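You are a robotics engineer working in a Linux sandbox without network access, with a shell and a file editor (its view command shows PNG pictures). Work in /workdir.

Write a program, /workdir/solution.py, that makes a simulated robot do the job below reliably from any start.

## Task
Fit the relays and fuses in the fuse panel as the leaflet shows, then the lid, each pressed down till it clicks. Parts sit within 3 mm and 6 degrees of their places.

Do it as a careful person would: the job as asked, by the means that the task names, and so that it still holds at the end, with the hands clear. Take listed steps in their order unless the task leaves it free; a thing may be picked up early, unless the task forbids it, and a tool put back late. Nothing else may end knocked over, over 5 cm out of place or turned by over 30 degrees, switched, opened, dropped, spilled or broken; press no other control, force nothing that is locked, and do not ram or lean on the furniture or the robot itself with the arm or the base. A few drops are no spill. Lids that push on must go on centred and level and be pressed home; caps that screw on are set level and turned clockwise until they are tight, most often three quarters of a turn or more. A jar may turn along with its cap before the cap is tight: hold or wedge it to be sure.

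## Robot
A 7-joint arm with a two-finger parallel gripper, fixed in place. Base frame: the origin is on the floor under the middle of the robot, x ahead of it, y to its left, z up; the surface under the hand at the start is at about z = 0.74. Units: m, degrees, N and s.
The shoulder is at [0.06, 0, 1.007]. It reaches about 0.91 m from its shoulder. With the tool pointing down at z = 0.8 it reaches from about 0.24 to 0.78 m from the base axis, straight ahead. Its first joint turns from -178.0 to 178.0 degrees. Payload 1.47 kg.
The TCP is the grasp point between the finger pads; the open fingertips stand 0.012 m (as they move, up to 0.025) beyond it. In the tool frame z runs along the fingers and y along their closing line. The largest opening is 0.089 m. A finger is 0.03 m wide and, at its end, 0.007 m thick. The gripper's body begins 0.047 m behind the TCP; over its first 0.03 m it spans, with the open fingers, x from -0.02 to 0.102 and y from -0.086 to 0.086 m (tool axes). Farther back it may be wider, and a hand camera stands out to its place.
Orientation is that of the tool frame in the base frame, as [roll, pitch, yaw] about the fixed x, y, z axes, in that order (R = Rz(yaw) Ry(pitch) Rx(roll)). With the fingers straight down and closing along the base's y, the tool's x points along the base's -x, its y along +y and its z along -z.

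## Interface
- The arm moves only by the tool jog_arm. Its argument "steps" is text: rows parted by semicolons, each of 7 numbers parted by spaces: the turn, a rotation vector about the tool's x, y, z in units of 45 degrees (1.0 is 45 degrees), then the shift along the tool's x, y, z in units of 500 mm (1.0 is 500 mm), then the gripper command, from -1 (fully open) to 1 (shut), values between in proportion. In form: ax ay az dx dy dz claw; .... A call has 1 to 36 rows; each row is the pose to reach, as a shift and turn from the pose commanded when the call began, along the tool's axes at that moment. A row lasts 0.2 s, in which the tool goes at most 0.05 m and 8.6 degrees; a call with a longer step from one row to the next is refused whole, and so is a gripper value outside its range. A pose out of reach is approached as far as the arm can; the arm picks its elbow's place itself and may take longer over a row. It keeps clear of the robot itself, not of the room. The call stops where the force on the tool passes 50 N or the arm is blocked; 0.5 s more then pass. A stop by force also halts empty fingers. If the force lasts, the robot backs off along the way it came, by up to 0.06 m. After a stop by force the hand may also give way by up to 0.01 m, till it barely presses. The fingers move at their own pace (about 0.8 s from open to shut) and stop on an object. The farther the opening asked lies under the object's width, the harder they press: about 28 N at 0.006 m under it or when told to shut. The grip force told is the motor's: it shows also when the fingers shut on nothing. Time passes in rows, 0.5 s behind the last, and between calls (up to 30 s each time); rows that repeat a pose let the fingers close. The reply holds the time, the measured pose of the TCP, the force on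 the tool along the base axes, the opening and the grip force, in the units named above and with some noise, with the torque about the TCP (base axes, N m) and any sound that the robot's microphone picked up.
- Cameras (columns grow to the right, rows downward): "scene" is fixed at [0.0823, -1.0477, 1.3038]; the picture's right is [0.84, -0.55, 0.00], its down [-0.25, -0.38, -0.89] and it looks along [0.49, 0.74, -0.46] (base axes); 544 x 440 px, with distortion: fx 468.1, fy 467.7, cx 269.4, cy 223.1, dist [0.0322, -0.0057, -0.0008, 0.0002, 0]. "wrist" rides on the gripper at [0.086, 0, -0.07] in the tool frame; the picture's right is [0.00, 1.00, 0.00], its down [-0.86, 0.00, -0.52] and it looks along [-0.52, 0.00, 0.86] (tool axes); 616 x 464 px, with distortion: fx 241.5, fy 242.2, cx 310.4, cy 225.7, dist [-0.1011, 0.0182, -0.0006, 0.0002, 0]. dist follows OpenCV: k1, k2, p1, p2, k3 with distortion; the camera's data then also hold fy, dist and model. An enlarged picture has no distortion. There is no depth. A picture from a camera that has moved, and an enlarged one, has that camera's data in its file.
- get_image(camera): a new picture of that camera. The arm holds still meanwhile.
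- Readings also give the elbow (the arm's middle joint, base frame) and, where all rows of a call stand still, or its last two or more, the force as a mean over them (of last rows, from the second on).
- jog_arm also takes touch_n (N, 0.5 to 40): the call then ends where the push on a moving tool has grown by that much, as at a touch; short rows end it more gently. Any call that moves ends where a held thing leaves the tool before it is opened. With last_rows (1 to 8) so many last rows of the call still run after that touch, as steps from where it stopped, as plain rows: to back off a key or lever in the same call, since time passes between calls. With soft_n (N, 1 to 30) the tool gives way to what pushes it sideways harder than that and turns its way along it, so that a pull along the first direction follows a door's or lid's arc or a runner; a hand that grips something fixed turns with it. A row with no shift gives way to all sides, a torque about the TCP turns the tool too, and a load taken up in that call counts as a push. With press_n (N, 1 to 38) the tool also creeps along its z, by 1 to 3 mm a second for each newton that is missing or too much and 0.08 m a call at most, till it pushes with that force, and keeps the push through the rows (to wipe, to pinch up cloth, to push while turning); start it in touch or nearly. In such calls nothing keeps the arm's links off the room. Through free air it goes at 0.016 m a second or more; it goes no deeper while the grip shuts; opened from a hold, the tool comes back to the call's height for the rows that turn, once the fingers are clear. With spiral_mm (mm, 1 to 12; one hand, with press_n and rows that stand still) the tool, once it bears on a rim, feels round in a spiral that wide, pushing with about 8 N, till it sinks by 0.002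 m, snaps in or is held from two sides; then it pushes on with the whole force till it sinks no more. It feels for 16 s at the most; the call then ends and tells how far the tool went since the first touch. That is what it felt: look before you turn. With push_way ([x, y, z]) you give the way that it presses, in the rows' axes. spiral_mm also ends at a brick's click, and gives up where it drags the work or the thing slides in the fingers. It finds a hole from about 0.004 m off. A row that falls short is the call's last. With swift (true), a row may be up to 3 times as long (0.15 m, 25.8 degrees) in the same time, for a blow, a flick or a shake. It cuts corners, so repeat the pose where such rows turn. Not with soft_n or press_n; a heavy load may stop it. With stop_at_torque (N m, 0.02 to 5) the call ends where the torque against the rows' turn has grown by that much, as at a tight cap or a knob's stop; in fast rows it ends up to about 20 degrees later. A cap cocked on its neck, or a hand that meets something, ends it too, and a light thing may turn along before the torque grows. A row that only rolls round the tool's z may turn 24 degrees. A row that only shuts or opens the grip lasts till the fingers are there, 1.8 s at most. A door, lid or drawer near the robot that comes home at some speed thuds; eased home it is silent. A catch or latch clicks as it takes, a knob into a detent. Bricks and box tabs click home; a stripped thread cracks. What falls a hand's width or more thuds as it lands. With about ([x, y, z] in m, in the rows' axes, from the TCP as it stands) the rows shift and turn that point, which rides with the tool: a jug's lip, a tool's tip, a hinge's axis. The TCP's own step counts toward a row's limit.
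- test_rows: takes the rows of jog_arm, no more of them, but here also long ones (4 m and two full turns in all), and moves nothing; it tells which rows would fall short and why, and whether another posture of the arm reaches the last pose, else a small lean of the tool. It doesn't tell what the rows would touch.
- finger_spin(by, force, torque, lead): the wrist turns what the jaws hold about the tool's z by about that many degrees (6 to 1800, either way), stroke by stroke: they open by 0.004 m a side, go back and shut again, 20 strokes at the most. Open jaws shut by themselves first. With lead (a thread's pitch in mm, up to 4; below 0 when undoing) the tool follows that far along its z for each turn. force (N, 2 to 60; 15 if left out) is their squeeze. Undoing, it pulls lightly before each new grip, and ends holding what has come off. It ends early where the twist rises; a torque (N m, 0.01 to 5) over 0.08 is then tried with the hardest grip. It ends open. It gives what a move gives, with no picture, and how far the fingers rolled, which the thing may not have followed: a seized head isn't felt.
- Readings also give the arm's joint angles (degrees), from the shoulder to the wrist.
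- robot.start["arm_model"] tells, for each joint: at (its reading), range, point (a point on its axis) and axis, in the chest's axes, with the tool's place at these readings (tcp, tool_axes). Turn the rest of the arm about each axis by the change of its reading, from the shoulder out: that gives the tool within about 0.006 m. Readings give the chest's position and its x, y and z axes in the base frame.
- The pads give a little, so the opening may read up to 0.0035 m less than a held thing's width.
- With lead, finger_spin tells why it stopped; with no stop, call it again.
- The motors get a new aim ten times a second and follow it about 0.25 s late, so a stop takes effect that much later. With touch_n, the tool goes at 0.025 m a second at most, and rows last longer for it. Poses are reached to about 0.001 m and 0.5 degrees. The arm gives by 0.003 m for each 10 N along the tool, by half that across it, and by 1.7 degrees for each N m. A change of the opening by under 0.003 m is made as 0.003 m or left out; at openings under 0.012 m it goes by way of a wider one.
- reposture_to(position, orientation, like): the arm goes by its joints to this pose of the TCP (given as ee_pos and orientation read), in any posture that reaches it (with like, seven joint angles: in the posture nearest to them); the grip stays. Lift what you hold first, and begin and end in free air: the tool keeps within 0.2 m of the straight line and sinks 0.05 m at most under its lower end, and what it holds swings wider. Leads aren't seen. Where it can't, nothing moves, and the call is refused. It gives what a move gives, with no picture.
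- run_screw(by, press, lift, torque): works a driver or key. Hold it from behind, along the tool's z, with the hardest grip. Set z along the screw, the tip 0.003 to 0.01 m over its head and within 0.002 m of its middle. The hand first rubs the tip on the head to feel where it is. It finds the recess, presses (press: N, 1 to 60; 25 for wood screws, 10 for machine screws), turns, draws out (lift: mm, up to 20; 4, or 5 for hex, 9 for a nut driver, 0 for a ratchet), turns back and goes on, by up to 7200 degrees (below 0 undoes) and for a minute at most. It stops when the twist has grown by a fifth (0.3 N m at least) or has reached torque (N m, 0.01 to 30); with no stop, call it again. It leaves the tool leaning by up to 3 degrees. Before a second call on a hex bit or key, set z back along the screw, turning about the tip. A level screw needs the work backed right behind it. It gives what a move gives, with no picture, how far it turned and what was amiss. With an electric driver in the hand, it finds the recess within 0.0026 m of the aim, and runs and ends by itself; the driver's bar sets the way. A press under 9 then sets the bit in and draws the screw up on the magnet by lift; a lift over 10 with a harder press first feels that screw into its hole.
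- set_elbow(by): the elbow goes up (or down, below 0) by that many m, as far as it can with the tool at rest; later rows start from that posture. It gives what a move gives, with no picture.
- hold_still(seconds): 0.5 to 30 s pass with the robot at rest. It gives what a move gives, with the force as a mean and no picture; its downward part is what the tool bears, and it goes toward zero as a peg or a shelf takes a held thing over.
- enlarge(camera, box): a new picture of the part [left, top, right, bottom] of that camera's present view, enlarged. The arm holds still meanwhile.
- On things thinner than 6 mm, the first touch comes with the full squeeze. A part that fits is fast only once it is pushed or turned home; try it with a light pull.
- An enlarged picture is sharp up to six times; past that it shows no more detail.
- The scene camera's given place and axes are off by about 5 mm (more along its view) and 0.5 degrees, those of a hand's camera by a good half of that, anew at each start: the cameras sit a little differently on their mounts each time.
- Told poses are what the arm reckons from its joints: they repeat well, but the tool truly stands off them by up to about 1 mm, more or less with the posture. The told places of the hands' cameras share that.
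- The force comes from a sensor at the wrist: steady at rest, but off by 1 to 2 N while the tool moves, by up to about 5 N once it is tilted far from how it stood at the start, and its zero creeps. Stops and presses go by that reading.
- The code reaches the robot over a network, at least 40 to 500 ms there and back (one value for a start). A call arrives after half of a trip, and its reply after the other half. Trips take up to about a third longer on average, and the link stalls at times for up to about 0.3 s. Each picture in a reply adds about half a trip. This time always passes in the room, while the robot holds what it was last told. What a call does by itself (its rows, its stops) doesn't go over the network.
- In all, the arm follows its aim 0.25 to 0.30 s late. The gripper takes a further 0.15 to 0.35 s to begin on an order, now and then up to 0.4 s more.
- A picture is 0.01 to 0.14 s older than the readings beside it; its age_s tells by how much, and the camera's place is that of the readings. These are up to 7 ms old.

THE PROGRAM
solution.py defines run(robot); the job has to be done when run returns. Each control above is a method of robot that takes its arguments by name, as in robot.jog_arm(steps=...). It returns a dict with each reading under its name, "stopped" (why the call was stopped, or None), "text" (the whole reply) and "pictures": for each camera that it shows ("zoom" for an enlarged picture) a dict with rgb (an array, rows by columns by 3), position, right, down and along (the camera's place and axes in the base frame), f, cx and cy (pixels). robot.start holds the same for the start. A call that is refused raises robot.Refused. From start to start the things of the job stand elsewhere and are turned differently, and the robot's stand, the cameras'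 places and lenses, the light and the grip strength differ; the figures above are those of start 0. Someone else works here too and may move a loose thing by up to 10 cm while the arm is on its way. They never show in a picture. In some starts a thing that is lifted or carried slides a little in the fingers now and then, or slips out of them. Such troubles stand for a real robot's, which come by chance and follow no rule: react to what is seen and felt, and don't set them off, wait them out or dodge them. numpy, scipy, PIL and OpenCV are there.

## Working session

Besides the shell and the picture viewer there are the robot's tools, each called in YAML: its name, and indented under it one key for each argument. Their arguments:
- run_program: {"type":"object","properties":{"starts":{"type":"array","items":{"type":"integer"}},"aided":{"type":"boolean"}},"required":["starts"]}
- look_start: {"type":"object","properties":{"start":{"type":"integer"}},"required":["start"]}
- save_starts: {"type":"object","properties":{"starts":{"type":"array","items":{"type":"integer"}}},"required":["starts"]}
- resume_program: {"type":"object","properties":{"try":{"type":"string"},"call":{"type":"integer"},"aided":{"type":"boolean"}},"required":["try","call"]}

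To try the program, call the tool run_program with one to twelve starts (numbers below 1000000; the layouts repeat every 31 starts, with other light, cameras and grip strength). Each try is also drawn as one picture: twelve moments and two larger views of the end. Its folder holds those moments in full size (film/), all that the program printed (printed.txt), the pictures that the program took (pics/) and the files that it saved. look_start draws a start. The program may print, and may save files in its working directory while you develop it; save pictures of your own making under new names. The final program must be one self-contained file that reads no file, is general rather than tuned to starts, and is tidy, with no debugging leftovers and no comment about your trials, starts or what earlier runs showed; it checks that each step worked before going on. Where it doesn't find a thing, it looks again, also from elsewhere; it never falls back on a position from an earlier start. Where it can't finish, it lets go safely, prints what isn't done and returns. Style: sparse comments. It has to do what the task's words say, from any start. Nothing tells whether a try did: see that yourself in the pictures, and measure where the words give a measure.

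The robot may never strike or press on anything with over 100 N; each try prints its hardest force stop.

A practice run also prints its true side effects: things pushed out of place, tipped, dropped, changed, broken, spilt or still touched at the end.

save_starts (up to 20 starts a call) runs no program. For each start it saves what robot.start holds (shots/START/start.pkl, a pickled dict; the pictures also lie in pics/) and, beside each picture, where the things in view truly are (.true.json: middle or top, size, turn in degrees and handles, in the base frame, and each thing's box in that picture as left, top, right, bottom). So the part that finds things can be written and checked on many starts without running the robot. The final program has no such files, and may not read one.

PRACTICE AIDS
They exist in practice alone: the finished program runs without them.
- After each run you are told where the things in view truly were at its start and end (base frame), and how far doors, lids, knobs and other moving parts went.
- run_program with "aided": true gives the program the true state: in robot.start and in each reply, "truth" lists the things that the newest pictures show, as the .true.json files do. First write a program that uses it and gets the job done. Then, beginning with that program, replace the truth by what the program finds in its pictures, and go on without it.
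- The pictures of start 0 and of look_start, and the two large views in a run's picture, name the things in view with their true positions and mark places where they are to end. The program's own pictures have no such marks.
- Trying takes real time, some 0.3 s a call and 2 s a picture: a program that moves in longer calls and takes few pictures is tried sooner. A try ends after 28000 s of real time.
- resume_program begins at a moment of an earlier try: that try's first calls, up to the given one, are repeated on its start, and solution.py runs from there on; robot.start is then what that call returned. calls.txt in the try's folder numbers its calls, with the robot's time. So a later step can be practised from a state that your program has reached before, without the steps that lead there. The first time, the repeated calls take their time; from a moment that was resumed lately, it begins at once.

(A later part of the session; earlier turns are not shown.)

```bash
cd /workdir && ls && wc -l src/*.py && cat src/a_base.py src/b_vision.py
```

```text
build.py
cal0.992.pkl
cal0.996.pkl
cal0.pkl
cal1.0.pkl
dev.py
ex2.py
ex3.py
ex4.py
ex5.py
ex6.py
ex7.py
explore.py
lg.sh
lib0.py
m1.py
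m2.py
m3.py
m4.py
m5.py
m6.py
mont.py
pics
runs
shots
solution.py
src
start0
t1.py
t2.py
tr.py
trace.py
v
  151 src/a_base.py
  321 src/b_vision.py
  104 src/c_things.py
   64 src/d_room.py
  200 src/e_arm.py
  125 src/f_finding.py
  151 src/h_hands.py
 1116 total
"""Fit the relays, the fuses and the lid of the fuse panel."""
import itertools

import cv2
import numpy as np
from scipy.optimize import least_squares
from scipy.spatial.transform import Rotation

MM = 0.001
EX, EY, EZ = np.eye(3)


# ---------------------------------------------------------------- geometry

def skew(v):
    return np.array([[0.0, -v[2], v[1]], [v[2], 0.0, -v[0]], [-v[1], v[0], 0.0]])


def rotation(vector):
    angle = np.sqrt(vector[0] ** 2 + vector[1] ** 2 + vector[2] ** 2)
    if angle < 1e-12:
        return np.eye(3)
    k = skew(np.asarray(vector) / angle)
    return np.eye(3) + np.sin(angle) * k + (1 - np.cos(angle)) * k @ k


def rotvec(matrix):
    return Rotation.from_matrix(matrix).as_rotvec()


def pose(position=(0, 0, 0), matrix=None):
    out = np.eye(4)
    out[:3, 3] = position
    if matrix is not None:
        out[:3, :3] = matrix
    return out


def shift(x=0.0, y=0.0, z=0.0):
    return pose((x, y, z))


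def turn(axis, degrees):
    return pose(matrix=rotation(np.asarray(axis) * np.radians(degrees)))


def inverse(t):
    return pose(-t[:3, :3].T @ t[:3, 3], t[:3, :3].T)


def apply(t, points):
    return np.asarray(points) @ t[:3, :3].T + t[:3, 3]


def unit(v):
    return np.asarray(v) / max(np.linalg.norm(v), 1e-12)


def heading(v):
    return np.degrees(np.arctan2(v[1], v[0]))


def wrap(degrees, period=360.0):
    return (degrees + period / 2) % period - period / 2


def gap(a, b):
    """Distance and angle in degrees between two poses."""
    cosine = (np.trace(a[:3, :3].T @ b[:3, :3]) - 1) / 2
    return np.linalg.norm(a[:3, 3] - b[:3, 3]), np.degrees(np.arccos(np.clip(cosine, -1, 1)))


def blend(a, b, share):
    step = rotvec(a[:3, :3].T @ b[:3, :3])
    return pose(a[:3, 3] + share * (b[:3, 3] - a[:3, 3]), a[:3, :3] @ rotation(share * step))


def tool_down(position, yaw, lean=0.0):
    """Fingers down, camera toward `yaw`; a positive lean lifts the camera's side."""
    return pose(position) @ turn(EZ, yaw) @ turn(EY, -lean) @ turn(EX, 180)


# -------------------------------------------------------------- kinematics

class Kinematics:
    def __init__(self, start):
        model = start["arm_model"]
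        chest = pose(start["chest position"], np.array(start["chest axes"]).T)
        self.at = np.radians(model["at"])
        self.low, self.high = np.radians(model["range"]).T
        self.points = apply(chest, model["point"])
        self.axes = np.array([unit(chest[:3, :3] @ a) for a in model["axis"]])
        tool = Rotation.from_matrix(np.array(model["tool_axes"]).T).as_matrix()
        self.tool = chest @ pose(model["tcp"], tool)
        self.shoulder = self.points[0]
        self.cross = np.array([skew(a) for a in self.axes])
        self.cross2 = self.cross @ self.cross

    def forward(self, q):
        """Tool pose, and each joint's point and axis."""
        d = (q - self.at)[:, None, None]
        turns = np.eye(3) + np.sin(d) * self.cross + (1 - np.cos(d)) * self.cross2
        r, t = np.eye(3), np.zeros(3)
        points, axes = np.empty((7, 3)), np.empty((7, 3))
        for i in range(7):
            points[i], axes[i] = r @ self.points[i] + t, r @ self.axes[i]
            r = r @ turns[i]
            t = points[i] - r @ self.points[i]
        return pose(t, r) @ self.tool, points, axes

    def solve(self, target, seed, rounds=40):
        """Joint angles near the seed that reach the target, or None."""
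        q = np.array(seed, float)
        margin = np.radians(4)
        low, high = self.low + margin, self.high - margin
        low[3] = np.radians(27)
        for _ in range(rounds):
            tool, points, axes = self.forward(q)
            miss = np.r_[target[:3, 3] - tool[:3, 3], 0.3 * rotvec(target[:3, :3] @ tool[:3, :3].T)]
            if miss @ miss < 1e-7:
                return q
            jac = np.vstack([np.cross(axes, tool[:3, 3] - points).T, 0.3 * axes.T])
            free = np.array([1, 1, 0.3, 1, 1, 1, 1.0])
            for _ in range(2):
                step = free * (jac.T @ np.linalg.solve((jac * free) @ jac.T + 1e-4 * np.eye(6), miss))
                stuck = ((q <= low) & (step < 0)) | ((q >= high) & (step > 0))
                if not stuck.any():
                    break
                free[stuck] = 0
            q = np.clip(q + step * min(1, 0.5 / max(np.abs(step).max(), 1e-9)), low, high)
        return None

    def postures(self, target):
        """Elbow-up postures that reach the target, the roomiest first."""
        wrist = apply(target, (0, 0, -0.247)) - self.shoulder
        reach = np.linalg.norm(wrist)
        if reach > 0.73:
            return []
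        bearing = heading(wrist)
        last = wrap(bearing - heading(target[:3, 0] + 0.01 * target[:3, 2]))
        arm = np.interp(reach, [0.3, 0.5, 0.7], [-15, 15, 55]), np.interp(reach, [0.3, 0.5, 0.7], [130, 95, 40])
        found = []
        for roll in [last] + [last - 360 * np.sign(last)] * bool(abs(last) > 110):
            seed = np.radians([bearing, arm[0], 0, arm[1], 0, 70, np.clip(roll, -160, 160)])
            q = self.solve(target, seed)
            if q is not None and abs(q[2]) < np.radians(60):
                found.append(q)
        return sorted(found, key=lambda q: -self.room(q))

    def room(self, q):
        return np.degrees(np.minimum(q - self.low, self.high - q).min())


# ------------------------------------------------------------------ camera

CAMERA = pose((0.086, 0, -0.0706), np.array([[0, 1, 0], [-0.8563, 0, -0.5165], [-0.5165, 0, 0.8563]]).T)


class View:
    """One picture of the wrist camera; `mount` corrects the told camera pose."""

    def __init__(self, picture, mount):
        self.rgb = np.asarray(picture["rgb"], np.float32)
        axes = np.array([picture["right"], picture["down"], picture["along"]]).T
        self.told = pose(picture["position"], Rotation.from_matrix(axes).as_matrix())
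        self.mount = mount
        self.focal = np.array([picture["f"], picture.get("fy", picture["f"])])
        self.centre = np.array([picture["cx"], picture["cy"]])
        self.dist = np.array(picture.get("dist", np.zeros(5)), float)
        self.size = np.array(self.rgb.shape[1::-1])
        self.screens = []
        self.cache = {}

    @property
    def camera(self):
        return self.told @ self.mount

    def pixels(self, points):
        """Pixels of points that are given in the camera's frame."""
        xy = points[..., :2] / np.maximum(points[..., 2:], 1e-3)
        if self.dist.any():
            k1, k2, p1, p2, k3 = self.dist
            x, y = xy[..., 0], xy[..., 1]
            r2 = np.minimum(x * x + y * y, 4.0)
            k = 1 + r2 * (k1 + r2 * (k2 + r2 * k3))
            xy = np.stack([x * k + 2 * p1 * x * y + p2 * (r2 + 2 * x * x),
                           y * k + 2 * p2 * x * y + p1 * (r2 + 2 * y * y)], -1)
        return xy * self.focal + self.centre

    def project(self, points):
        return self.pixels(apply(inverse(self.camera), points))

    def inside(self, pixels, border=0):
        return np.all((pixels >= border) & (pixels <= self.size - 1 - border), -1)

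    def on_plane(self, pixels, height):
        """Where the rays through these pixels meet a level plane."""
        matrix = np.array([[self.focal[0], 0, self.centre[0]], [0, self.focal[1], self.centre[1]], [0, 0, 1]])
        xy = cv2.undistortPoints(np.array(pixels, float).reshape(-1, 1, 2), matrix, self.dist)[:, 0]
        camera = self.camera
        rays = np.c_[xy, np.ones(len(xy))] @ camera[:3, :3].T
        return camera[:3, 3] + rays * (height - camera[2, 3]) / np.minimum(rays[:, 2:], -1e-3)

    def colours(self, pixels, image=None):
        image = self.rgb if image is None else image
        grid = pixels.astype(np.float32).reshape(len(pixels), -1, 2)
        out = cv2.remap(image, grid, None, cv2.INTER_LINEAR, borderMode=cv2.BORDER_REPLICATE)
        return out.reshape(pixels.shape[:-1] + image.shape[2:])

    def slopes(self, blur):
        """The blurred picture, and its gradients along the columns and the rows."""
        blur = max(round(2 * blur) / 2, 0.5)
        if blur not in self.cache:
            soft = cv2.GaussianBlur(self.rgb, (0, 0), blur)
            gain = np.hypot(blur, 1.0) / 8
            self.cache[blur] = soft, *(cv2.Sobel(soft, cv2.CV_32F, *order, scale=gain) for order in ((1, 0), (0, 1)))
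        return self.cache[blur]

    def hidden(self, points):
        """Which of these points lie behind the hand or another known thing."""
        out = np.zeros(len(points), bool)
        for place, solid in self.screens:
            back = inverse(place)
            out |= solid.blocks(apply(back, self.camera[:3, 3]), apply(back, points))
        return out


# ------------------------------------------------------------------ shapes

BRIGHT, DARK, EITHER = np.ones(3), -np.ones(3), np.zeros(3)


def spaced(half, step):
    count = max(int(round(2 * half / step)), 1)
    return (np.arange(count) + 0.5) * 2 * half / count - half


def rounded_edges(eye, points, tangents, a, b, radius):
    """Where edges between the faces a and b show: points, tangents, outward ways, and which are creases."""
    sight = eye - points
    sight /= np.linalg.norm(sight, axis=1, keepdims=True)
    normals = np.cross(tangents, sight)
    normals /= np.linalg.norm(normals, axis=1, keepdims=True) + 1e-12
    na, nb = (normals * a).sum(1), (normals * b).sum(1)
    normals *= np.sign(na + nb + 1e-12)[:, None]
    crease = np.minimum((sight * a).sum(1), (sight * b).sum(1)) > 0.2
    keep = crease | (na * nb >= 0)
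    points = points + radius * np.where(crease[:, None], (a + b) / 2 ** 0.5, normals)
    return points[keep], tangents[keep], normals[keep], crease[keep]


class Block:
    """A box with rounded edges, given by its ranges in mm."""

    def __init__(self, x, y, z, tint=EITHER, radius=0.0, trim=0.0, step=1.5, weight=1.0, floor=True):
        low, high = np.array([x, y, z], float).T * MM
        self.middle, self.half = (low + high) / 2, (high - low) / 2
        self.tint, self.radius, self.weight = tint, radius * MM, weight
        core = self.half - self.radius
        rows = []
        for i, j, k in ((0, 1, 2), (1, 2, 0), (2, 0, 1)):
            if core[i] - trim * MM < 0.6 * MM:
                continue
            for along, sj, sk in itertools.product(spaced(core[i] - trim * MM, step * MM), (-1, 1), (-1, 1)):
                t, a, b = np.eye(3)[i], sj * np.eye(3)[j], sk * np.eye(3)[k]
                if floor or a[2] + b[2] >= 0:
                    rows.append([self.middle + along * t + core[j] * a + core[k] * b, t, a, b])
        self.rim = np.array(rows).reshape(-1, 4, 3).transpose(1, 0, 2)

    def outline(self, eye):
        return rounded_edges(eye, *self.rim, self.radius)

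    def blocks(self, eye, points):
        rays = points - eye
        rays[np.abs(rays) < 1e-9] = 1e-9
        half = np.maximum(self.half - 0.3 * self.radius, 1e-5)
        t1, t2 = (self.middle - half - eye) / rays, (self.middle + half - eye) / rays
        near, far = np.minimum(t1, t2).max(1), np.maximum(t1, t2).min(1)
        return (near < far) & (near < 1 - 1e-3) & (far > 0)


class Can(Block):
    """An upright cylinder with a rounded top."""

    def __init__(self, radius, z, rounding):
        super().__init__((-radius, radius), (-radius, radius), z, radius=rounding)
        self.girth = radius * MM

    def outline(self, eye):
        bearing = np.arctan2(eye[1], eye[0])
        spread = np.arccos(min(self.girth / (np.hypot(eye[0], eye[1]) + 1e-9), 1))
        heights = self.middle[2] + spaced(self.half[2] - self.radius, 1.5 * MM)
        sides = np.repeat([bearing - spread, bearing + spread], len(heights))
        out = np.c_[np.cos(sides), np.sin(sides), 0 * sides]
        wall = (self.girth * out + np.outer(np.tile(heights, 2), EZ), np.tile(EZ, (len(out), 1)), out,
                np.zeros(len(out), bool))
        ring = np.arange(48) * np.pi / 24
        radial = np.c_[np.cos(ring), np.sin(ring), 0 * ring]
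        rim = (self.girth - self.radius) * radial + (self.middle[2] + self.half[2] - self.radius) * EZ
        top = rounded_edges(eye, rim, np.cross(EZ, radial), radial, np.tile(EZ, (48, 1)), self.radius)
        return [np.concatenate(pair) for pair in zip(wall, top)]

    def blocks(self, eye, points):
        rays = points - eye
        rays[np.abs(rays) < 1e-9] = 1e-9
        a, b = (rays[:, :2] ** 2).sum(1), rays[:, :2] @ eye[:2]
        root = np.sqrt(np.maximum(b * b - a * (eye[:2] @ eye[:2] - (self.girth - 0.3 * self.radius) ** 2), 0))
        z1, z2 = [(self.middle[2] + s * (self.half[2] - 0.3 * self.radius) - eye[2]) / rays[:, 2] for s in (-1, 1)]
        near = np.maximum((-b - root) / a, np.minimum(z1, z2))
        far = np.minimum((-b + root) / a, np.maximum(z1, z2))
        return (near < far) & (near < 1 - 1e-3) & (far > 0)


class Patch:
    """A level rectangle that is brighter or darker than what surrounds it."""

    def __init__(self, x, y, z, tint, step=2.0, weight=1.0):
        low, high = np.array([x, y, (z, z)], float).T * MM
        middle, half = (low + high) / 2, (high - low) / 2
        self.tint, self.weight = tint, weight
        rows = []
        for i, sign in itertools.product((0, 1), (-1, 1)):
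            t, out = np.eye(3)[i], sign * np.eye(3)[1 - i]
            for along in spaced(half[i] - 0.6 * MM, min(step * MM, half[i] / 3 + 0.4 * MM)):
                rows.append([middle + along * t + half[1 - i] * out, t, out])
        self.rim = np.array(rows).transpose(1, 0, 2)

    def outline(self, eye):
        return *self.rim, np.zeros(self.rim.shape[1], bool)

    def blocks(self, eye, points):
        return np.zeros(len(points), bool)


def agreement(fall, colour, tints):
    """How well colour steps go with the expected tint, from 0 to 1."""
    ratio = fall / (colour + 15)
    signed = (ratio * tints[:, None]).sum(2) / (np.linalg.norm(tints, axis=1)[:, None] + 1e-9)
    return np.where(tints.any(1)[:, None], np.clip(5 * signed / (np.linalg.norm(ratio, axis=2) + 1e-6), 0, 1), 1)


class Outline:
    """The visible edges of a shape at a pose, as samples in one view."""

    def __init__(self, view, shape, place):
        local = inverse(view.camera) @ place
        eye = inverse(local)[:3, 3]
        pieces = [solid.outline(eye) for solid in shape]
        points, tangents, normals, crease = (np.concatenate(v) for v in zip(*pieces))
        owner = np.repeat(np.arange(len(shape)), [len(p[0]) for p in pieces])
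        seen = apply(local, points)
        pixels = view.pixels(seen)
        along = view.pixels(apply(local, points + MM * tangents)) - pixels
        outward = view.pixels(apply(local, points + MM * normals)) - pixels
        length = np.linalg.norm(along, axis=1)
        scale = view.focal[0] * MM / np.maximum(seen[:, 2], 0.01)
        keep = (seen[:, 2] > 0.03) & view.inside(pixels, 3) & (length > 0.25 * scale)
        for i, solid in enumerate(shape):
            if not isinstance(solid, Patch):
                keep &= (owner == i) | ~solid.blocks(eye, points + 0.2 * MM * normals)
        keep[keep] = ~view.hidden(apply(place, points[keep]))
        across = np.c_[along[:, 1], -along[:, 0]] / (length[:, None] + 1e-9)
        across *= np.where((across * outward).sum(1) < 0, -1, 1)[:, None]
        self.points, self.pixels, self.across = points[keep], pixels[keep], across[keep]
        self.owner, self.scale, self.crease = owner[keep], scale[keep], crease[keep]
        self.tints = np.array([solid.tint for solid in shape])[self.owner] * ~self.crease[:, None]
        self.weights = np.array([solid.weight for solid in shape])[self.owner] * np.where(self.crease, 0.5, 1)
        self.weights *= np.minimum(length / scale, 1)[keep]

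    def find_edges(self, view, reach):
        """Offset in pixels from each sample to the edge within `reach` mm, and that edge's strength."""
        reach = np.maximum(reach * self.scale, 1.5)[:, None]
        span = int(np.ceil(np.median(reach) * 1.3)) + 4
        steps = np.arange(-span, span + 1.0)
        side = np.c_[-self.across[:, 1], self.across[:, 0]] * np.clip(0.35 * self.scale, 0.5, 2.0)[:, None]
        line = self.pixels[:, None] + steps[:, None] * self.across[:, None]
        profile = sum(view.colours(line + k * side[:, None]) for k in (-2, -1, 0, 1, 2)) / 5
        fall = (profile[:, :-4] + 2 * profile[:, 1:-3] - 2 * profile[:, 3:-1] - profile[:, 4:]) / 6
        power, gate = np.linalg.norm(fall, axis=2), agreement(fall, profile[:, 2:-2], self.tints)
        left, mid, right = power[:, :-2], power[:, 1:-1], power[:, 2:]
        steps = steps[3:-3]
        strength = (mid * gate[:, 1:-1]) * ((mid >= left) & (mid >= right))
        best = (strength / (strength + 12) * np.exp(-0.5 * (steps / reach) ** 2)).argmax(1)
        at = np.arange(len(best)), best
        bend = np.minimum(left[at] - 2 * mid[at] + right[at], -1e-6)
        return steps[best] + np.clip(0.5 * (left[at] - right[at]) / bend, -0.5, 0.5), strength[at]


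def sweep(view, shape, place, ways, span, step=1.0, most=90):
    """Slides an outline up to `span` mm along two ways; gives its best score and pose."""
    line = Outline(view, shape, place)
    if len(line.points) < 12:
        return 0.0, place
    some = np.linspace(0, len(line.points) - 1, min(most, len(line.points))).astype(int)
    points, pixels, across = apply(place, line.points[some]), line.pixels[some], line.across[some]
    rates = np.stack([view.project(points + MM * np.asarray(way)) - pixels for way in ways], 1)
    ticks = np.arange(-span, span + step / 2, step)
    offsets = np.stack(np.meshgrid(ticks, ticks), -1).reshape(-1, 2)
    spots = pixels[:, None] + offsets @ rates
    colour, columns, rows = (view.colours(spots, image) for image in view.slopes(0.6 * step * np.median(line.scale)))
    ax, ay = across.T.astype(np.float32)[:, :, None, None]
    fall = -(columns * ax + rows * ay)
    strength = np.linalg.norm(fall, axis=2) * agreement(fall, colour, line.tints[some].astype(np.float32))
    strength = np.maximum(strength - np.linalg.norm(columns * ay - rows * ax, axis=2), 0)
    scores = line.weights[some] @ (strength / (strength + 6) - 0.25) * len(line.points) / len(some)
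    return scores.max(), shift(*(offsets[scores.argmax()] * MM) @ np.asarray(ways)) @ place


class Fit:
    """Fits parameters so that outlines lie on picture edges.

    `scene(x)` lists (view, shape, pose) for the parameters x, which start at zero;
    `spread` is how far each of them is believed to stray.
    """

    def __init__(self, scene, spread, reaches=(2.5, 1.5, 1.0, 0.6, 0.4), faint=3.0):
        spread = np.array(spread, float)
        self.x = np.zeros(len(spread))
        self.support, self.evidence, self.seen, self.error, self.shares = 0.0, 0.0, 0, spread, {}
        for reach in reaches:
            marks = []
            for view, shape, place in scene(self.x):
                line = Outline(view, shape, place)
                if len(line.points) < 3:
                    marks.append(None)
                    continue
                offset, strength = line.find_edges(view, reach)
                marks.append((line, line.pixels + offset[:, None] * line.across, strength))
            if not any(marks):
                return

            def misses(x):
                return np.concatenate([
                    ((view.project(apply(place, m[0].points)) - m[1]) * m[0].across).sum(1) / m[0].scale
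                    for (view, _, place), m in zip(scene(x), marks) if m])

            found = [m for m in marks if m]
            strength = np.concatenate([m[2] for m in found])
            weights = np.concatenate([m[0].weights for m in found])
            pixel = np.concatenate([1 / m[0].scale for m in found])
            trust = strength ** 2 / (strength ** 2 + faint ** 2)
            miss = misses(self.x)
            jac = np.array([(misses(self.x + 1e-3 * s * e) - miss) / 1e-3
                            for s, e in zip(spread, np.eye(len(spread)))]).T
            noise = 0.25 + 0.5 * pixel
            step = np.zeros(len(spread))
            for _ in range(4):
                soft = np.maximum(0.4 * reach, 0.5 * pixel)
                w = weights * trust / (1 + ((miss + jac @ step) / soft) ** 2) / noise ** 2
                normal = (jac.T * w) @ jac + np.eye(len(spread))
                step = -np.linalg.solve(normal, jac.T @ (w * miss) + self.x / spread)
            self.x = self.x + step * spread
        hits = trust * (np.abs(miss + jac @ step) < 0.25 + 0.6 * pixel)
        owner = np.concatenate([m[0].owner for m in found])
        self.shares = {i: (hits[owner == i].sum(), (owner == i).sum()) for i in np.unique(owner)}
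        self.support, self.seen = (weights * hits).sum() / weights.sum(), len(hits)
        self.evidence = (weights * (hits - 0.4)).sum()
        self.error = np.sqrt(np.diag(np.linalg.inv(normal))) * spread


def twist(x):
    return pose(x[:3], rotation(x[3:6]))


def slide(x):
    """A small move on a level surface: x, y, turn, z."""
    return pose((x[0], x[1], x[3]), rotation(x[2] * EZ))


def about(point, move):
    """The same move, turning about a point."""
    return pose(point) @ move @ pose(-np.asarray(point))
```

```bash
cd /workdir && cat src/c_things.py src/d_room.py
```

```text
# ------------------------------------------------------------------ things
# A part's frame: origin under its body, z up, x along its slots.

TABLE = 0.74
HALF_TURN = turn(EZ, 180)
TINTS = {"yellow": (0.5, 0.3, -0.8), "orange": (0.7, -0.1, -0.6), "red": (0.8, -0.4, -0.4),
         "green": (-0.6, 0.8, -0.2), "blue": (-0.6, -0.2, 0.8), "purple": (0.0, -0.8, 0.5),
         "black": DARK, "white": EITHER, "flasher": EITHER}
FUSES = ("yellow", "orange", "red", "green", "blue")
FUSE_BLADE, RELAY_BLADE = 12.5, 11.0


def blades(xs, ys, width, length):
    return [Block((x - width / 2, x + width / 2), (y - 0.5, y + 0.5), (-length, 0), radius=0.3, trim=1.3, step=1.0)
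            for x in xs for y in ys]


def part_shape(kind):
    tint = np.array(TINTS[kind])
    if kind in FUSES:
        return [Block((-14, 14), (-4, 4), (0, 20), tint, 0.7),
                Block((-14.5, 14.5), (-4.6, 4.6), (19, 22), tint, 0.3, floor=False), *blades((-8, 8), (0,), 8, FUSE_BLADE)]
    pins = blades((-6, 6), (-8, 8), 6.3, RELAY_BLADE)
    if kind == "flasher":
        return [Block((-14, 14), (-14, 14), (0, 6), DARK, 0.8), Can(13, (6, 32), 2.0), *pins]
    return [Block((-14, 14), (-14, 14), (0, 27), tint, 1.2), *pins]


SHAPES = {kind: part_shape(kind) for kind in TINTS}


class Part:
    def __init__(self, kind, place):
        self.kind, self.place, self.shape = kind, place, SHAPES[kind]
        self.fuse = kind in FUSES
        self.blade = (FUSE_BLADE if self.fuse else RELAY_BLADE) * MM
        self.height = (22 if self.fuse else 32 if kind == "flasher" else 27) * MM
        self.half = np.array((14.5, 4.5) if self.fuse else (14, 14)) * MM
        (a, b), (c, d) = self.half / MM, (12, 0.5) if self.fuse else (9.2, 8.5)
        self.ranges = [((-a, a), (-b, b), (0, self.height / MM)), ((-c, c), (-d, d), (-self.blade / MM, 0))]
        self.corners = np.array([corner for box in self.ranges for corner in itertools.product(*box)]) * MM

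    @property
    def middle(self):
        return apply(self.place, (0, 0, self.height / 2))

    @property
    def upright(self):
        return self.place[2, 2] > 0.97

    @property
    def lying(self):
        flat = max(abs(self.place[2, 1]), 0 if self.fuse else abs(self.place[2, 0])) > 0.99
        return flat and self.middle[2] < TABLE + self.half[1] + 3 * MM

    def laid(self, spot, yaw, roll=0):
        """Its pose on its side on the table, with its top toward `yaw`."""
        place = turn(EZ, yaw + 90) @ turn(EX, 90) @ turn(EZ, roll) @ shift(z=-self.height / 2)
        return shift(spot[0], spot[1], TABLE + self.half[1]) @ place


# The panel's frame: origin in the middle of its deck, x from the fuses to the relays.
DECK_HEIGHT, RACK_HEIGHT, RIM_HEIGHT = 35 * MM, 16 * MM, 5 * MM
FUSE_SOCKETS = [shift(-24 * MM, (88 - 22 * k) * MM) for k in range(9)]
RELAY_SOCKETS = [shift(27 * MM, (82 - 41 * k) * MM) for k in range(5)]
RACK_SLOTS = ([shift(-35 * MM, (72 - 36 * k) * MM) for k in range(5)]
              + [shift(35 * MM, (54 - 36 * k) * MM) for k in range(4)])
RACK_PAIRS = [shift(0, 60 * k * MM) for k in range(-2, 3)]


def slots(places, length, offsets=(0,)):
    return [Patch((x - length / 2, x + length / 2), (y + d - 1.33, y + d + 1.33), 0, DARK)
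            for x, y in (p[:2, 3] / MM for p in places) for d in offsets]


STRIPS = [Patch((x - 5, x + 5), (-105, 105), 0.3, BRIGHT) for x in (-49.5, 3.5)]
PANEL = STRIPS + slots(FUSE_SOCKETS, 26.3) + slots(RELAY_SOCKETS, 20.9, (-8, 8))
FUSE_RACK = [Patch((-60.2, 60.2), (-95.5, 95.5), 0, EITHER, weight=0.3)] + slots(RACK_SLOTS, 26.3)
RELAY_RACK = [Patch((-25, 25), (-145.5, 145.5), 0, EITHER, weight=0.3)] + slots(RACK_PAIRS, 20.9, (-8, 8))
LID = [Block((-59.5, 59.5), (-113.5, 113.5), (0, 60), step=4, weight=0.5), Block((-7, 7), (-30, 30), (60, 74), DARK, 1.5)]
RIMS = [Block(*ranges, (0, 4.5))
        for places, a, b in ((FUSE_SOCKETS, 15.5, 5.5), (RELAY_SOCKETS, 15, 15))
        for x, y in (p[:2, 3] / MM for p in places)
        for ranges in (((x - a - 2, x + a + 2), (y - b - 2, y - b)), ((x - a - 2, x + a + 2), (y + b, y + b + 2)),
                       ((x - a - 2, x - a), (y - b, y + b)), ((x + a, x + a + 2), (y - b, y + b)))]


def fingertip(width):
    """How far the fingertips stand beyond the TCP at this opening."""
    return np.interp(width / MM, [0, 15, 29, 45, 60, 70, 80, 89], [24.9, 25.5, 25.3, 24, 21.6, 19.3, 16, 12]) * MM


def hand_ranges(width):
    """The hand as boxes in the tool frame, in mm: pads first, the camera last."""
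    w, tip = width / 2 / MM, fingertip(width) / MM
    link = min(w + 52, 87)
    return [((-15, 15), (w, w + 7), (tip - 45, tip)), ((-15, 15), (-w - 7, -w), (tip - 45, tip)),
            ((-9, 9), (w + 7, w + 14), (tip - 45, tip - 13)), ((-9, 9), (-w - 14, -w - 7), (tip - 45, tip - 13)),
            ((-15, 15), (w, w + 22), (tip - 60, tip - 40)), ((-15, 15), (-w - 22, -w), (tip - 60, tip - 40)),
            ((-15, 15), (-link, link), (-85, tip - 55)), ((-27, 27), (-52, 52), (-80, -42)),
            ((-37, 37), (-52, 52), (-225, -80)), ((-57, -30), (-17, 17), (-130, -81)),
            ((30, 85), (-8, 8), (-128, -88)), ((72, 108), (-15, 15), (-107, -61))]


# -------------------------------------------------------------------- room

def boxes(place, ranges):
    """Rows of centre, half sizes and axes, for boxes given by their ranges in mm."""
    ranges = np.array(ranges, float) * MM
    axes = np.tile(place[:3, :3].T.ravel(), (len(ranges), 1))
    return np.c_[apply(place, ranges.mean(2)), (ranges[:, :, 1] - ranges[:, :, 0]) / 2, axes]


def separation(a, b):
    """For each box of a, a lower bound of its distance to the boxes of b."""
    between = b[None, :, :3] - a[:, None, :3]
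    rough = (np.linalg.norm(between, axis=2) - np.linalg.norm(a[:, 3:6], axis=1)[:, None]
             - np.linalg.norm(b[:, 3:6], axis=1))
    i, j = np.nonzero(rough < 0.03)
    u, v = a[i, 6:].reshape(-1, 3, 3), b[j, 6:].reshape(-1, 3, 3)
    crossed = np.cross(u[:, :, None], v[:, None]).reshape(-1, 9, 3)
    ways = np.concatenate([u, v, crossed], 1)
    ways = ways / np.maximum(np.linalg.norm(ways, axis=2, keepdims=True), 1e-3)
    spans = sum(np.abs(ways @ axes.transpose(0, 2, 1)) @ half[:, :, None]
                for axes, half in ((u, a[i, 3:6]), (v, b[j, 3:6])))
    rough[i, j] = (np.abs(ways @ between[i, j][:, :, None]) - spans).max((1, 2), initial=-1)
    return rough.min(1, initial=1.0)


def lowest(rows):
    return rows[:, 2] - (np.abs(rows[:, 8::3]) * rows[:, 3:6]).sum(1)


def link(a, b, radius):
    way = unit(b - a)
    side = unit(np.cross(way, EZ + 0.01 * EX))
    return np.r_[(a + b) / 2, np.linalg.norm(b - a) / 2 + radius / 2, radius, radius, way, side, np.cross(way, side)]


PANEL_RANGES = [((-60, 60), (-114, 114), (-35, -11)), ((-56, 56), (-110, 110), (-12, 0)),
                ((-42, 44), (-100, 100), (0, 5)), ((-14, 14), (-134, 134), (-35, -24))]
FUSE_RACK_RANGES = [((-60.2, 60.2), (-95.5, 95.5), (-16, 0))]
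RELAY_RACK_RANGES = [((-25, 25), (-145.5, 145.5), (-16, 0))]
LID_RANGES = [((-59.5, 59.5), (-113.5, 113.5), (0, 60)), ((-7, 7), (-30, 30), (60, 74))]


class Room:
    """What is known to stand on the table."""

    def __init__(self):
        self.panel = self.fuse_rack = self.relay_rack = self.lid = None
        self.parts, self.seated, self.others = [], [], []

    def boxes(self, without=None):
        things = [(self.panel, PANEL_RANGES), (self.fuse_rack, FUSE_RACK_RANGES),
                  (self.relay_rack, RELAY_RACK_RANGES), (self.lid, LID_RANGES), *self.others]
        things += [(part.place, part.ranges) for part in self.parts + self.seated if part is not without]
        rows = [boxes(place, ranges) for place, ranges in things if place is not None and place is not without]
        return np.concatenate(rows or [np.zeros((0, 15))])


def clearance(tool, width, obstacles, load=None):
    """The room round the hand and its load; the fingertips may be down at the table."""
    hand = boxes(tool, hand_ranges(width))
    body = hand if load is None else np.r_[hand, boxes(tool @ load[0], load[1])]
    return min(separation(body, obstacles).min(), lowest(hand[4:]).min() - TABLE)
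```

```bash
cd /workdir && cat src/e_arm.py
```

```text
# --------------------------------------------------------------------- arm

OPEN = 0.089
CRUISE = 0.092


class Failed(Exception):
    """A step did not work."""


def straight(start, goal, step=0.03):
    distance, angle = gap(start, goal)
    count = int(np.ceil(max(distance / step, angle / 7, 1)))
    return [blend(start, goal, k / count) for k in range(1, count + 1)]


class Arm:
    def __init__(self, robot, room):
        self.robot, self.room = robot, room
        self.lens = robot.start["pictures"]["wrist"]
        self.load = None
        self.kinematics = Kinematics(robot.start)
        self.mount = np.eye(4)
        self.opening = OPEN
        self.clicks = 0
        self.note(robot.start)

    def note(self, reply):
        self.tool = pose(reply["ee_pos"], Rotation.from_euler("xyz", reply["orientation"], degrees=True).as_matrix())
        self.joints = np.radians(reply["joint angles"])
        self.force = np.array(reply.get("mean force", reply["ft_force"]), float)
        self.width, self.squeeze = reply["width"], reply["grip_force"]
        self.stopped, self.text = reply["stopped"], reply["text"]
        self.clicks += any(sound in self.text.lower() for sound in ("snap", "click"))
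        trace_reply(self, reply)  # DEV

    def follow(self, path, **options):
        """One call through these poses, each a row."""
        claw = np.clip(1 - 2 * self.opening / OPEN, -1, 1)
        back = inverse(self.tool)
        rows = [[*np.degrees(rotvec(step[:3, :3])) / 45, *step[:3, 3] / 0.5, claw] for step in (back @ p for p in path)]
        steps = ";".join(" ".join(f"{v:.6f}" for v in row) for row in rows)
        self.note(self.robot.jog_arm(steps=steps, **options))

    def along(self, path, **options):
        """Through all these poses; tells whether it ran to its end."""
        for first in range(0, len(path), 22):
            self.follow(path[first:first + 22], **options)
            if self.stopped:
                return False
        return True

    def move(self, goal, step=0.03, rest=1, **options):
        return self.along(straight(self.tool, goal, step) + [goal] * rest, **options)

    def settle(self, goal):
        """A short move, made good once if it ends off."""
        self.move(goal, 0.01)
        distance, angle = gap(self.tool, goal)
        if distance > 0.8 * MM or angle > 0.6:
            self.move(goal, 0.01)

    def rise(self, height, step=0.03):
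        return self.move(shift(z=height) @ self.tool, step)

    def feel(self, way, force=2.5, step=2 * MM):
        """Move along `way` till something is touched; tells whether it was."""
        return not self.move(shift(*way) @ self.tool, step, rest=0, touch_n=force)

    def press(self, spot, limit, floor, zero):
        """Pushes down over a spot till a click, the force limit or the floor height; tells whether it clicked.

        A push makes the arm give outward, so each step steers against that.
        """
        clicks = self.clicks
        outward = unit(self.tool[:2, 3] - self.kinematics.shoulder[:2])
        for _ in range(24):
            force = self.force - zero
            if force[2] > limit or self.tool[2, 3] < floor:
                break
            side = 0.12 * MM * force[:2] + 0.5 * (spot - self.tool[:2, 3]) - 0.4 * MM * outward * (force[2] > 2)
            self.follow([shift(*np.clip(side, -1.5 * MM, 1.5 * MM), -2.2 * MM) @ self.tool] * 2)
            if self.clicks > clicks or self.stopped:
                break
        return self.clicks > clicks

    def grip(self, opening):
        self.opening = opening
        self.follow([self.tool])

    def pause(self):
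        self.note(self.robot.hold_still(seconds=0.5))

    def reposture(self, goal, joints):
        angles = Rotation.from_matrix(goal[:3, :3]).as_euler("xyz", degrees=True)
        self.note(self.robot.reposture_to(position=goal[:3, 3].tolist(), orientation=angles.tolist(),
                                          like=np.degrees(joints).tolist()))

    def posture(self, goal, obstacles=None):
        """Joint angles for a pose that keep the forearm clear, the nearest first; or None."""
        found = self.kinematics.postures(goal)
        for q in sorted(found, key=lambda q: np.abs(q - self.joints).max() + 10 * (self.kinematics.room(q) < 15)):
            if obstacles is None or self.arm_clearance(q, obstacles) > 5 * MM:
                return q
        return None

    def arm_clearance(self, joints, obstacles):
        points = self.kinematics.forward(joints)[1]
        links = np.array([link(points[3], points[5], 0.055), link(points[5], points[6], 0.04)])
        return min(separation(links, obstacles).min(), lowest(links[:1]).min() - TABLE)

    def lifted(self, tool):
        """The same pose, raised till the hand and its load pass over the things on the table."""
        body = boxes(tool, hand_ranges(0.03))
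        if self.load is not None:
            body = np.r_[body, boxes(tool @ self.load[0], self.load[1])]
        return shift(z=max(TABLE + CRUISE - lowest(body).min(), 0)) @ tool

    def route(self, stops, obstacles):
        """Poses that lead from posture to posture, or None if something is in the way."""
        path = [self.lifted(self.kinematics.forward(stops[0])[0])]
        for a, b in zip(stops, stops[1:]):
            count = int(np.ceil(np.degrees(np.abs(b - a).max()) / 1.5)) + 1
            last = None
            for q in np.linspace(a, b, count + 1)[1:]:
                tool = self.lifted(self.kinematics.forward(q)[0])
                distance, angle = gap(path[-1], tool)
                if last is not None and (distance > 0.035 or angle > 7):
                    path += straight(path[-1], last, 0.035)
                    if min(clearance(last, self.opening, obstacles, self.load), self.arm_clearance(q, obstacles)) < 4 * MM:
                        return None
                last = tool
            path += straight(path[-1], last, 0.035)
        return path

    def travel(self, goal, without=None):
        """Up, across and down to a pose that is free from above."""
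        obstacles = self.room.boxes(without)
        top = self.lifted(goal)
        if gap(self.lifted(self.tool), self.tool)[0] > 2 * MM:
            self.move(self.lifted(self.tool), rest=0)
            self.check()
        end = self.posture(top, obstacles)
        if end is None:
            raise Failed("a pose is out of reach")
        bearing = heading(goal[:3, 3] + self.tool[:3, 3])
        detour = self.posture(turn(EZ, bearing) @ tool_down((0.42, 0, TABLE + 0.2), 0))
        path = self.route([self.joints, end], obstacles) or self.route([self.joints, detour, end], obstacles)
        if path is None:
            raise Failed("the way is blocked")
        self.along(path[1:-1] + straight(path[-2], top, 0.04) + [top])
        self.check()
        drift = np.degrees(np.abs(self.joints - end).max())
        trace("travel", len(path), "drift", drift, np.degrees(self.joints))  # DEV
        if drift > 25 or gap(self.tool, top)[0] > 4 * MM or gap(self.tool, top)[1] > 3:
            try:
                self.reposture(top, end)
            except self.robot.Refused:
                raise Failed("the arm found no way") from None
        if gap(top, goal)[0] > MM:
            self.descend(goal)

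    def descend(self, goal):
        if not self.move(goal, 0.005, touch_n=6):
            self.move(self.lifted(self.tool))
            raise Failed("something is in the way")

    def check(self):
        if self.stopped:
            raise Failed(self.stopped)

    def screened(self, picture):
        view = View(picture, self.mount)
        tool = view.told @ inverse(CAMERA)
        view.screens = [(tool, Block(*ranges, step=50)) for ranges in hand_ranges(self.width + 1.5 * MM)[:6]]
        view.screens += [(tool, Block(*hand_ranges(self.width)[7], step=50))]
        return view

    def look(self):
        return self.screened(self.robot.get_image(camera="wrist")["pictures"]["wrist"])

    def zoom(self, point, radius):
        """An enlarged picture of what lies within `radius` of a point."""
        lens = View(self.lens, self.mount)
        lens.told = self.tool @ CAMERA
        ball = np.asarray(point) + radius * np.r_[np.eye(3), -np.eye(3)] @ lens.camera[:3, :3].T
        pixels = lens.project(ball)
        half = np.maximum((pixels.max(0) - pixels.min(0)) / lens.size, 1 / 6).max() * lens.size / 2
        half = np.minimum(half, lens.size / 2)
        middle = np.clip(lens.project(np.asarray(point)), half, lens.size - half)
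        box = [int(round(v)) for v in (*(middle - half), *(middle + half))]
        return self.screened(self.robot.enlarge(camera="wrist", box=box)["pictures"]["zoom"])


def aimed(point, distance, yaw, lean):
    """The tool pose at which the camera looks at a point from a distance."""
    tool = tool_down((0, 0, 0), yaw, lean)
    return shift(*(np.asarray(point) - apply(tool @ CAMERA, (0, 0, distance)))) @ tool
```

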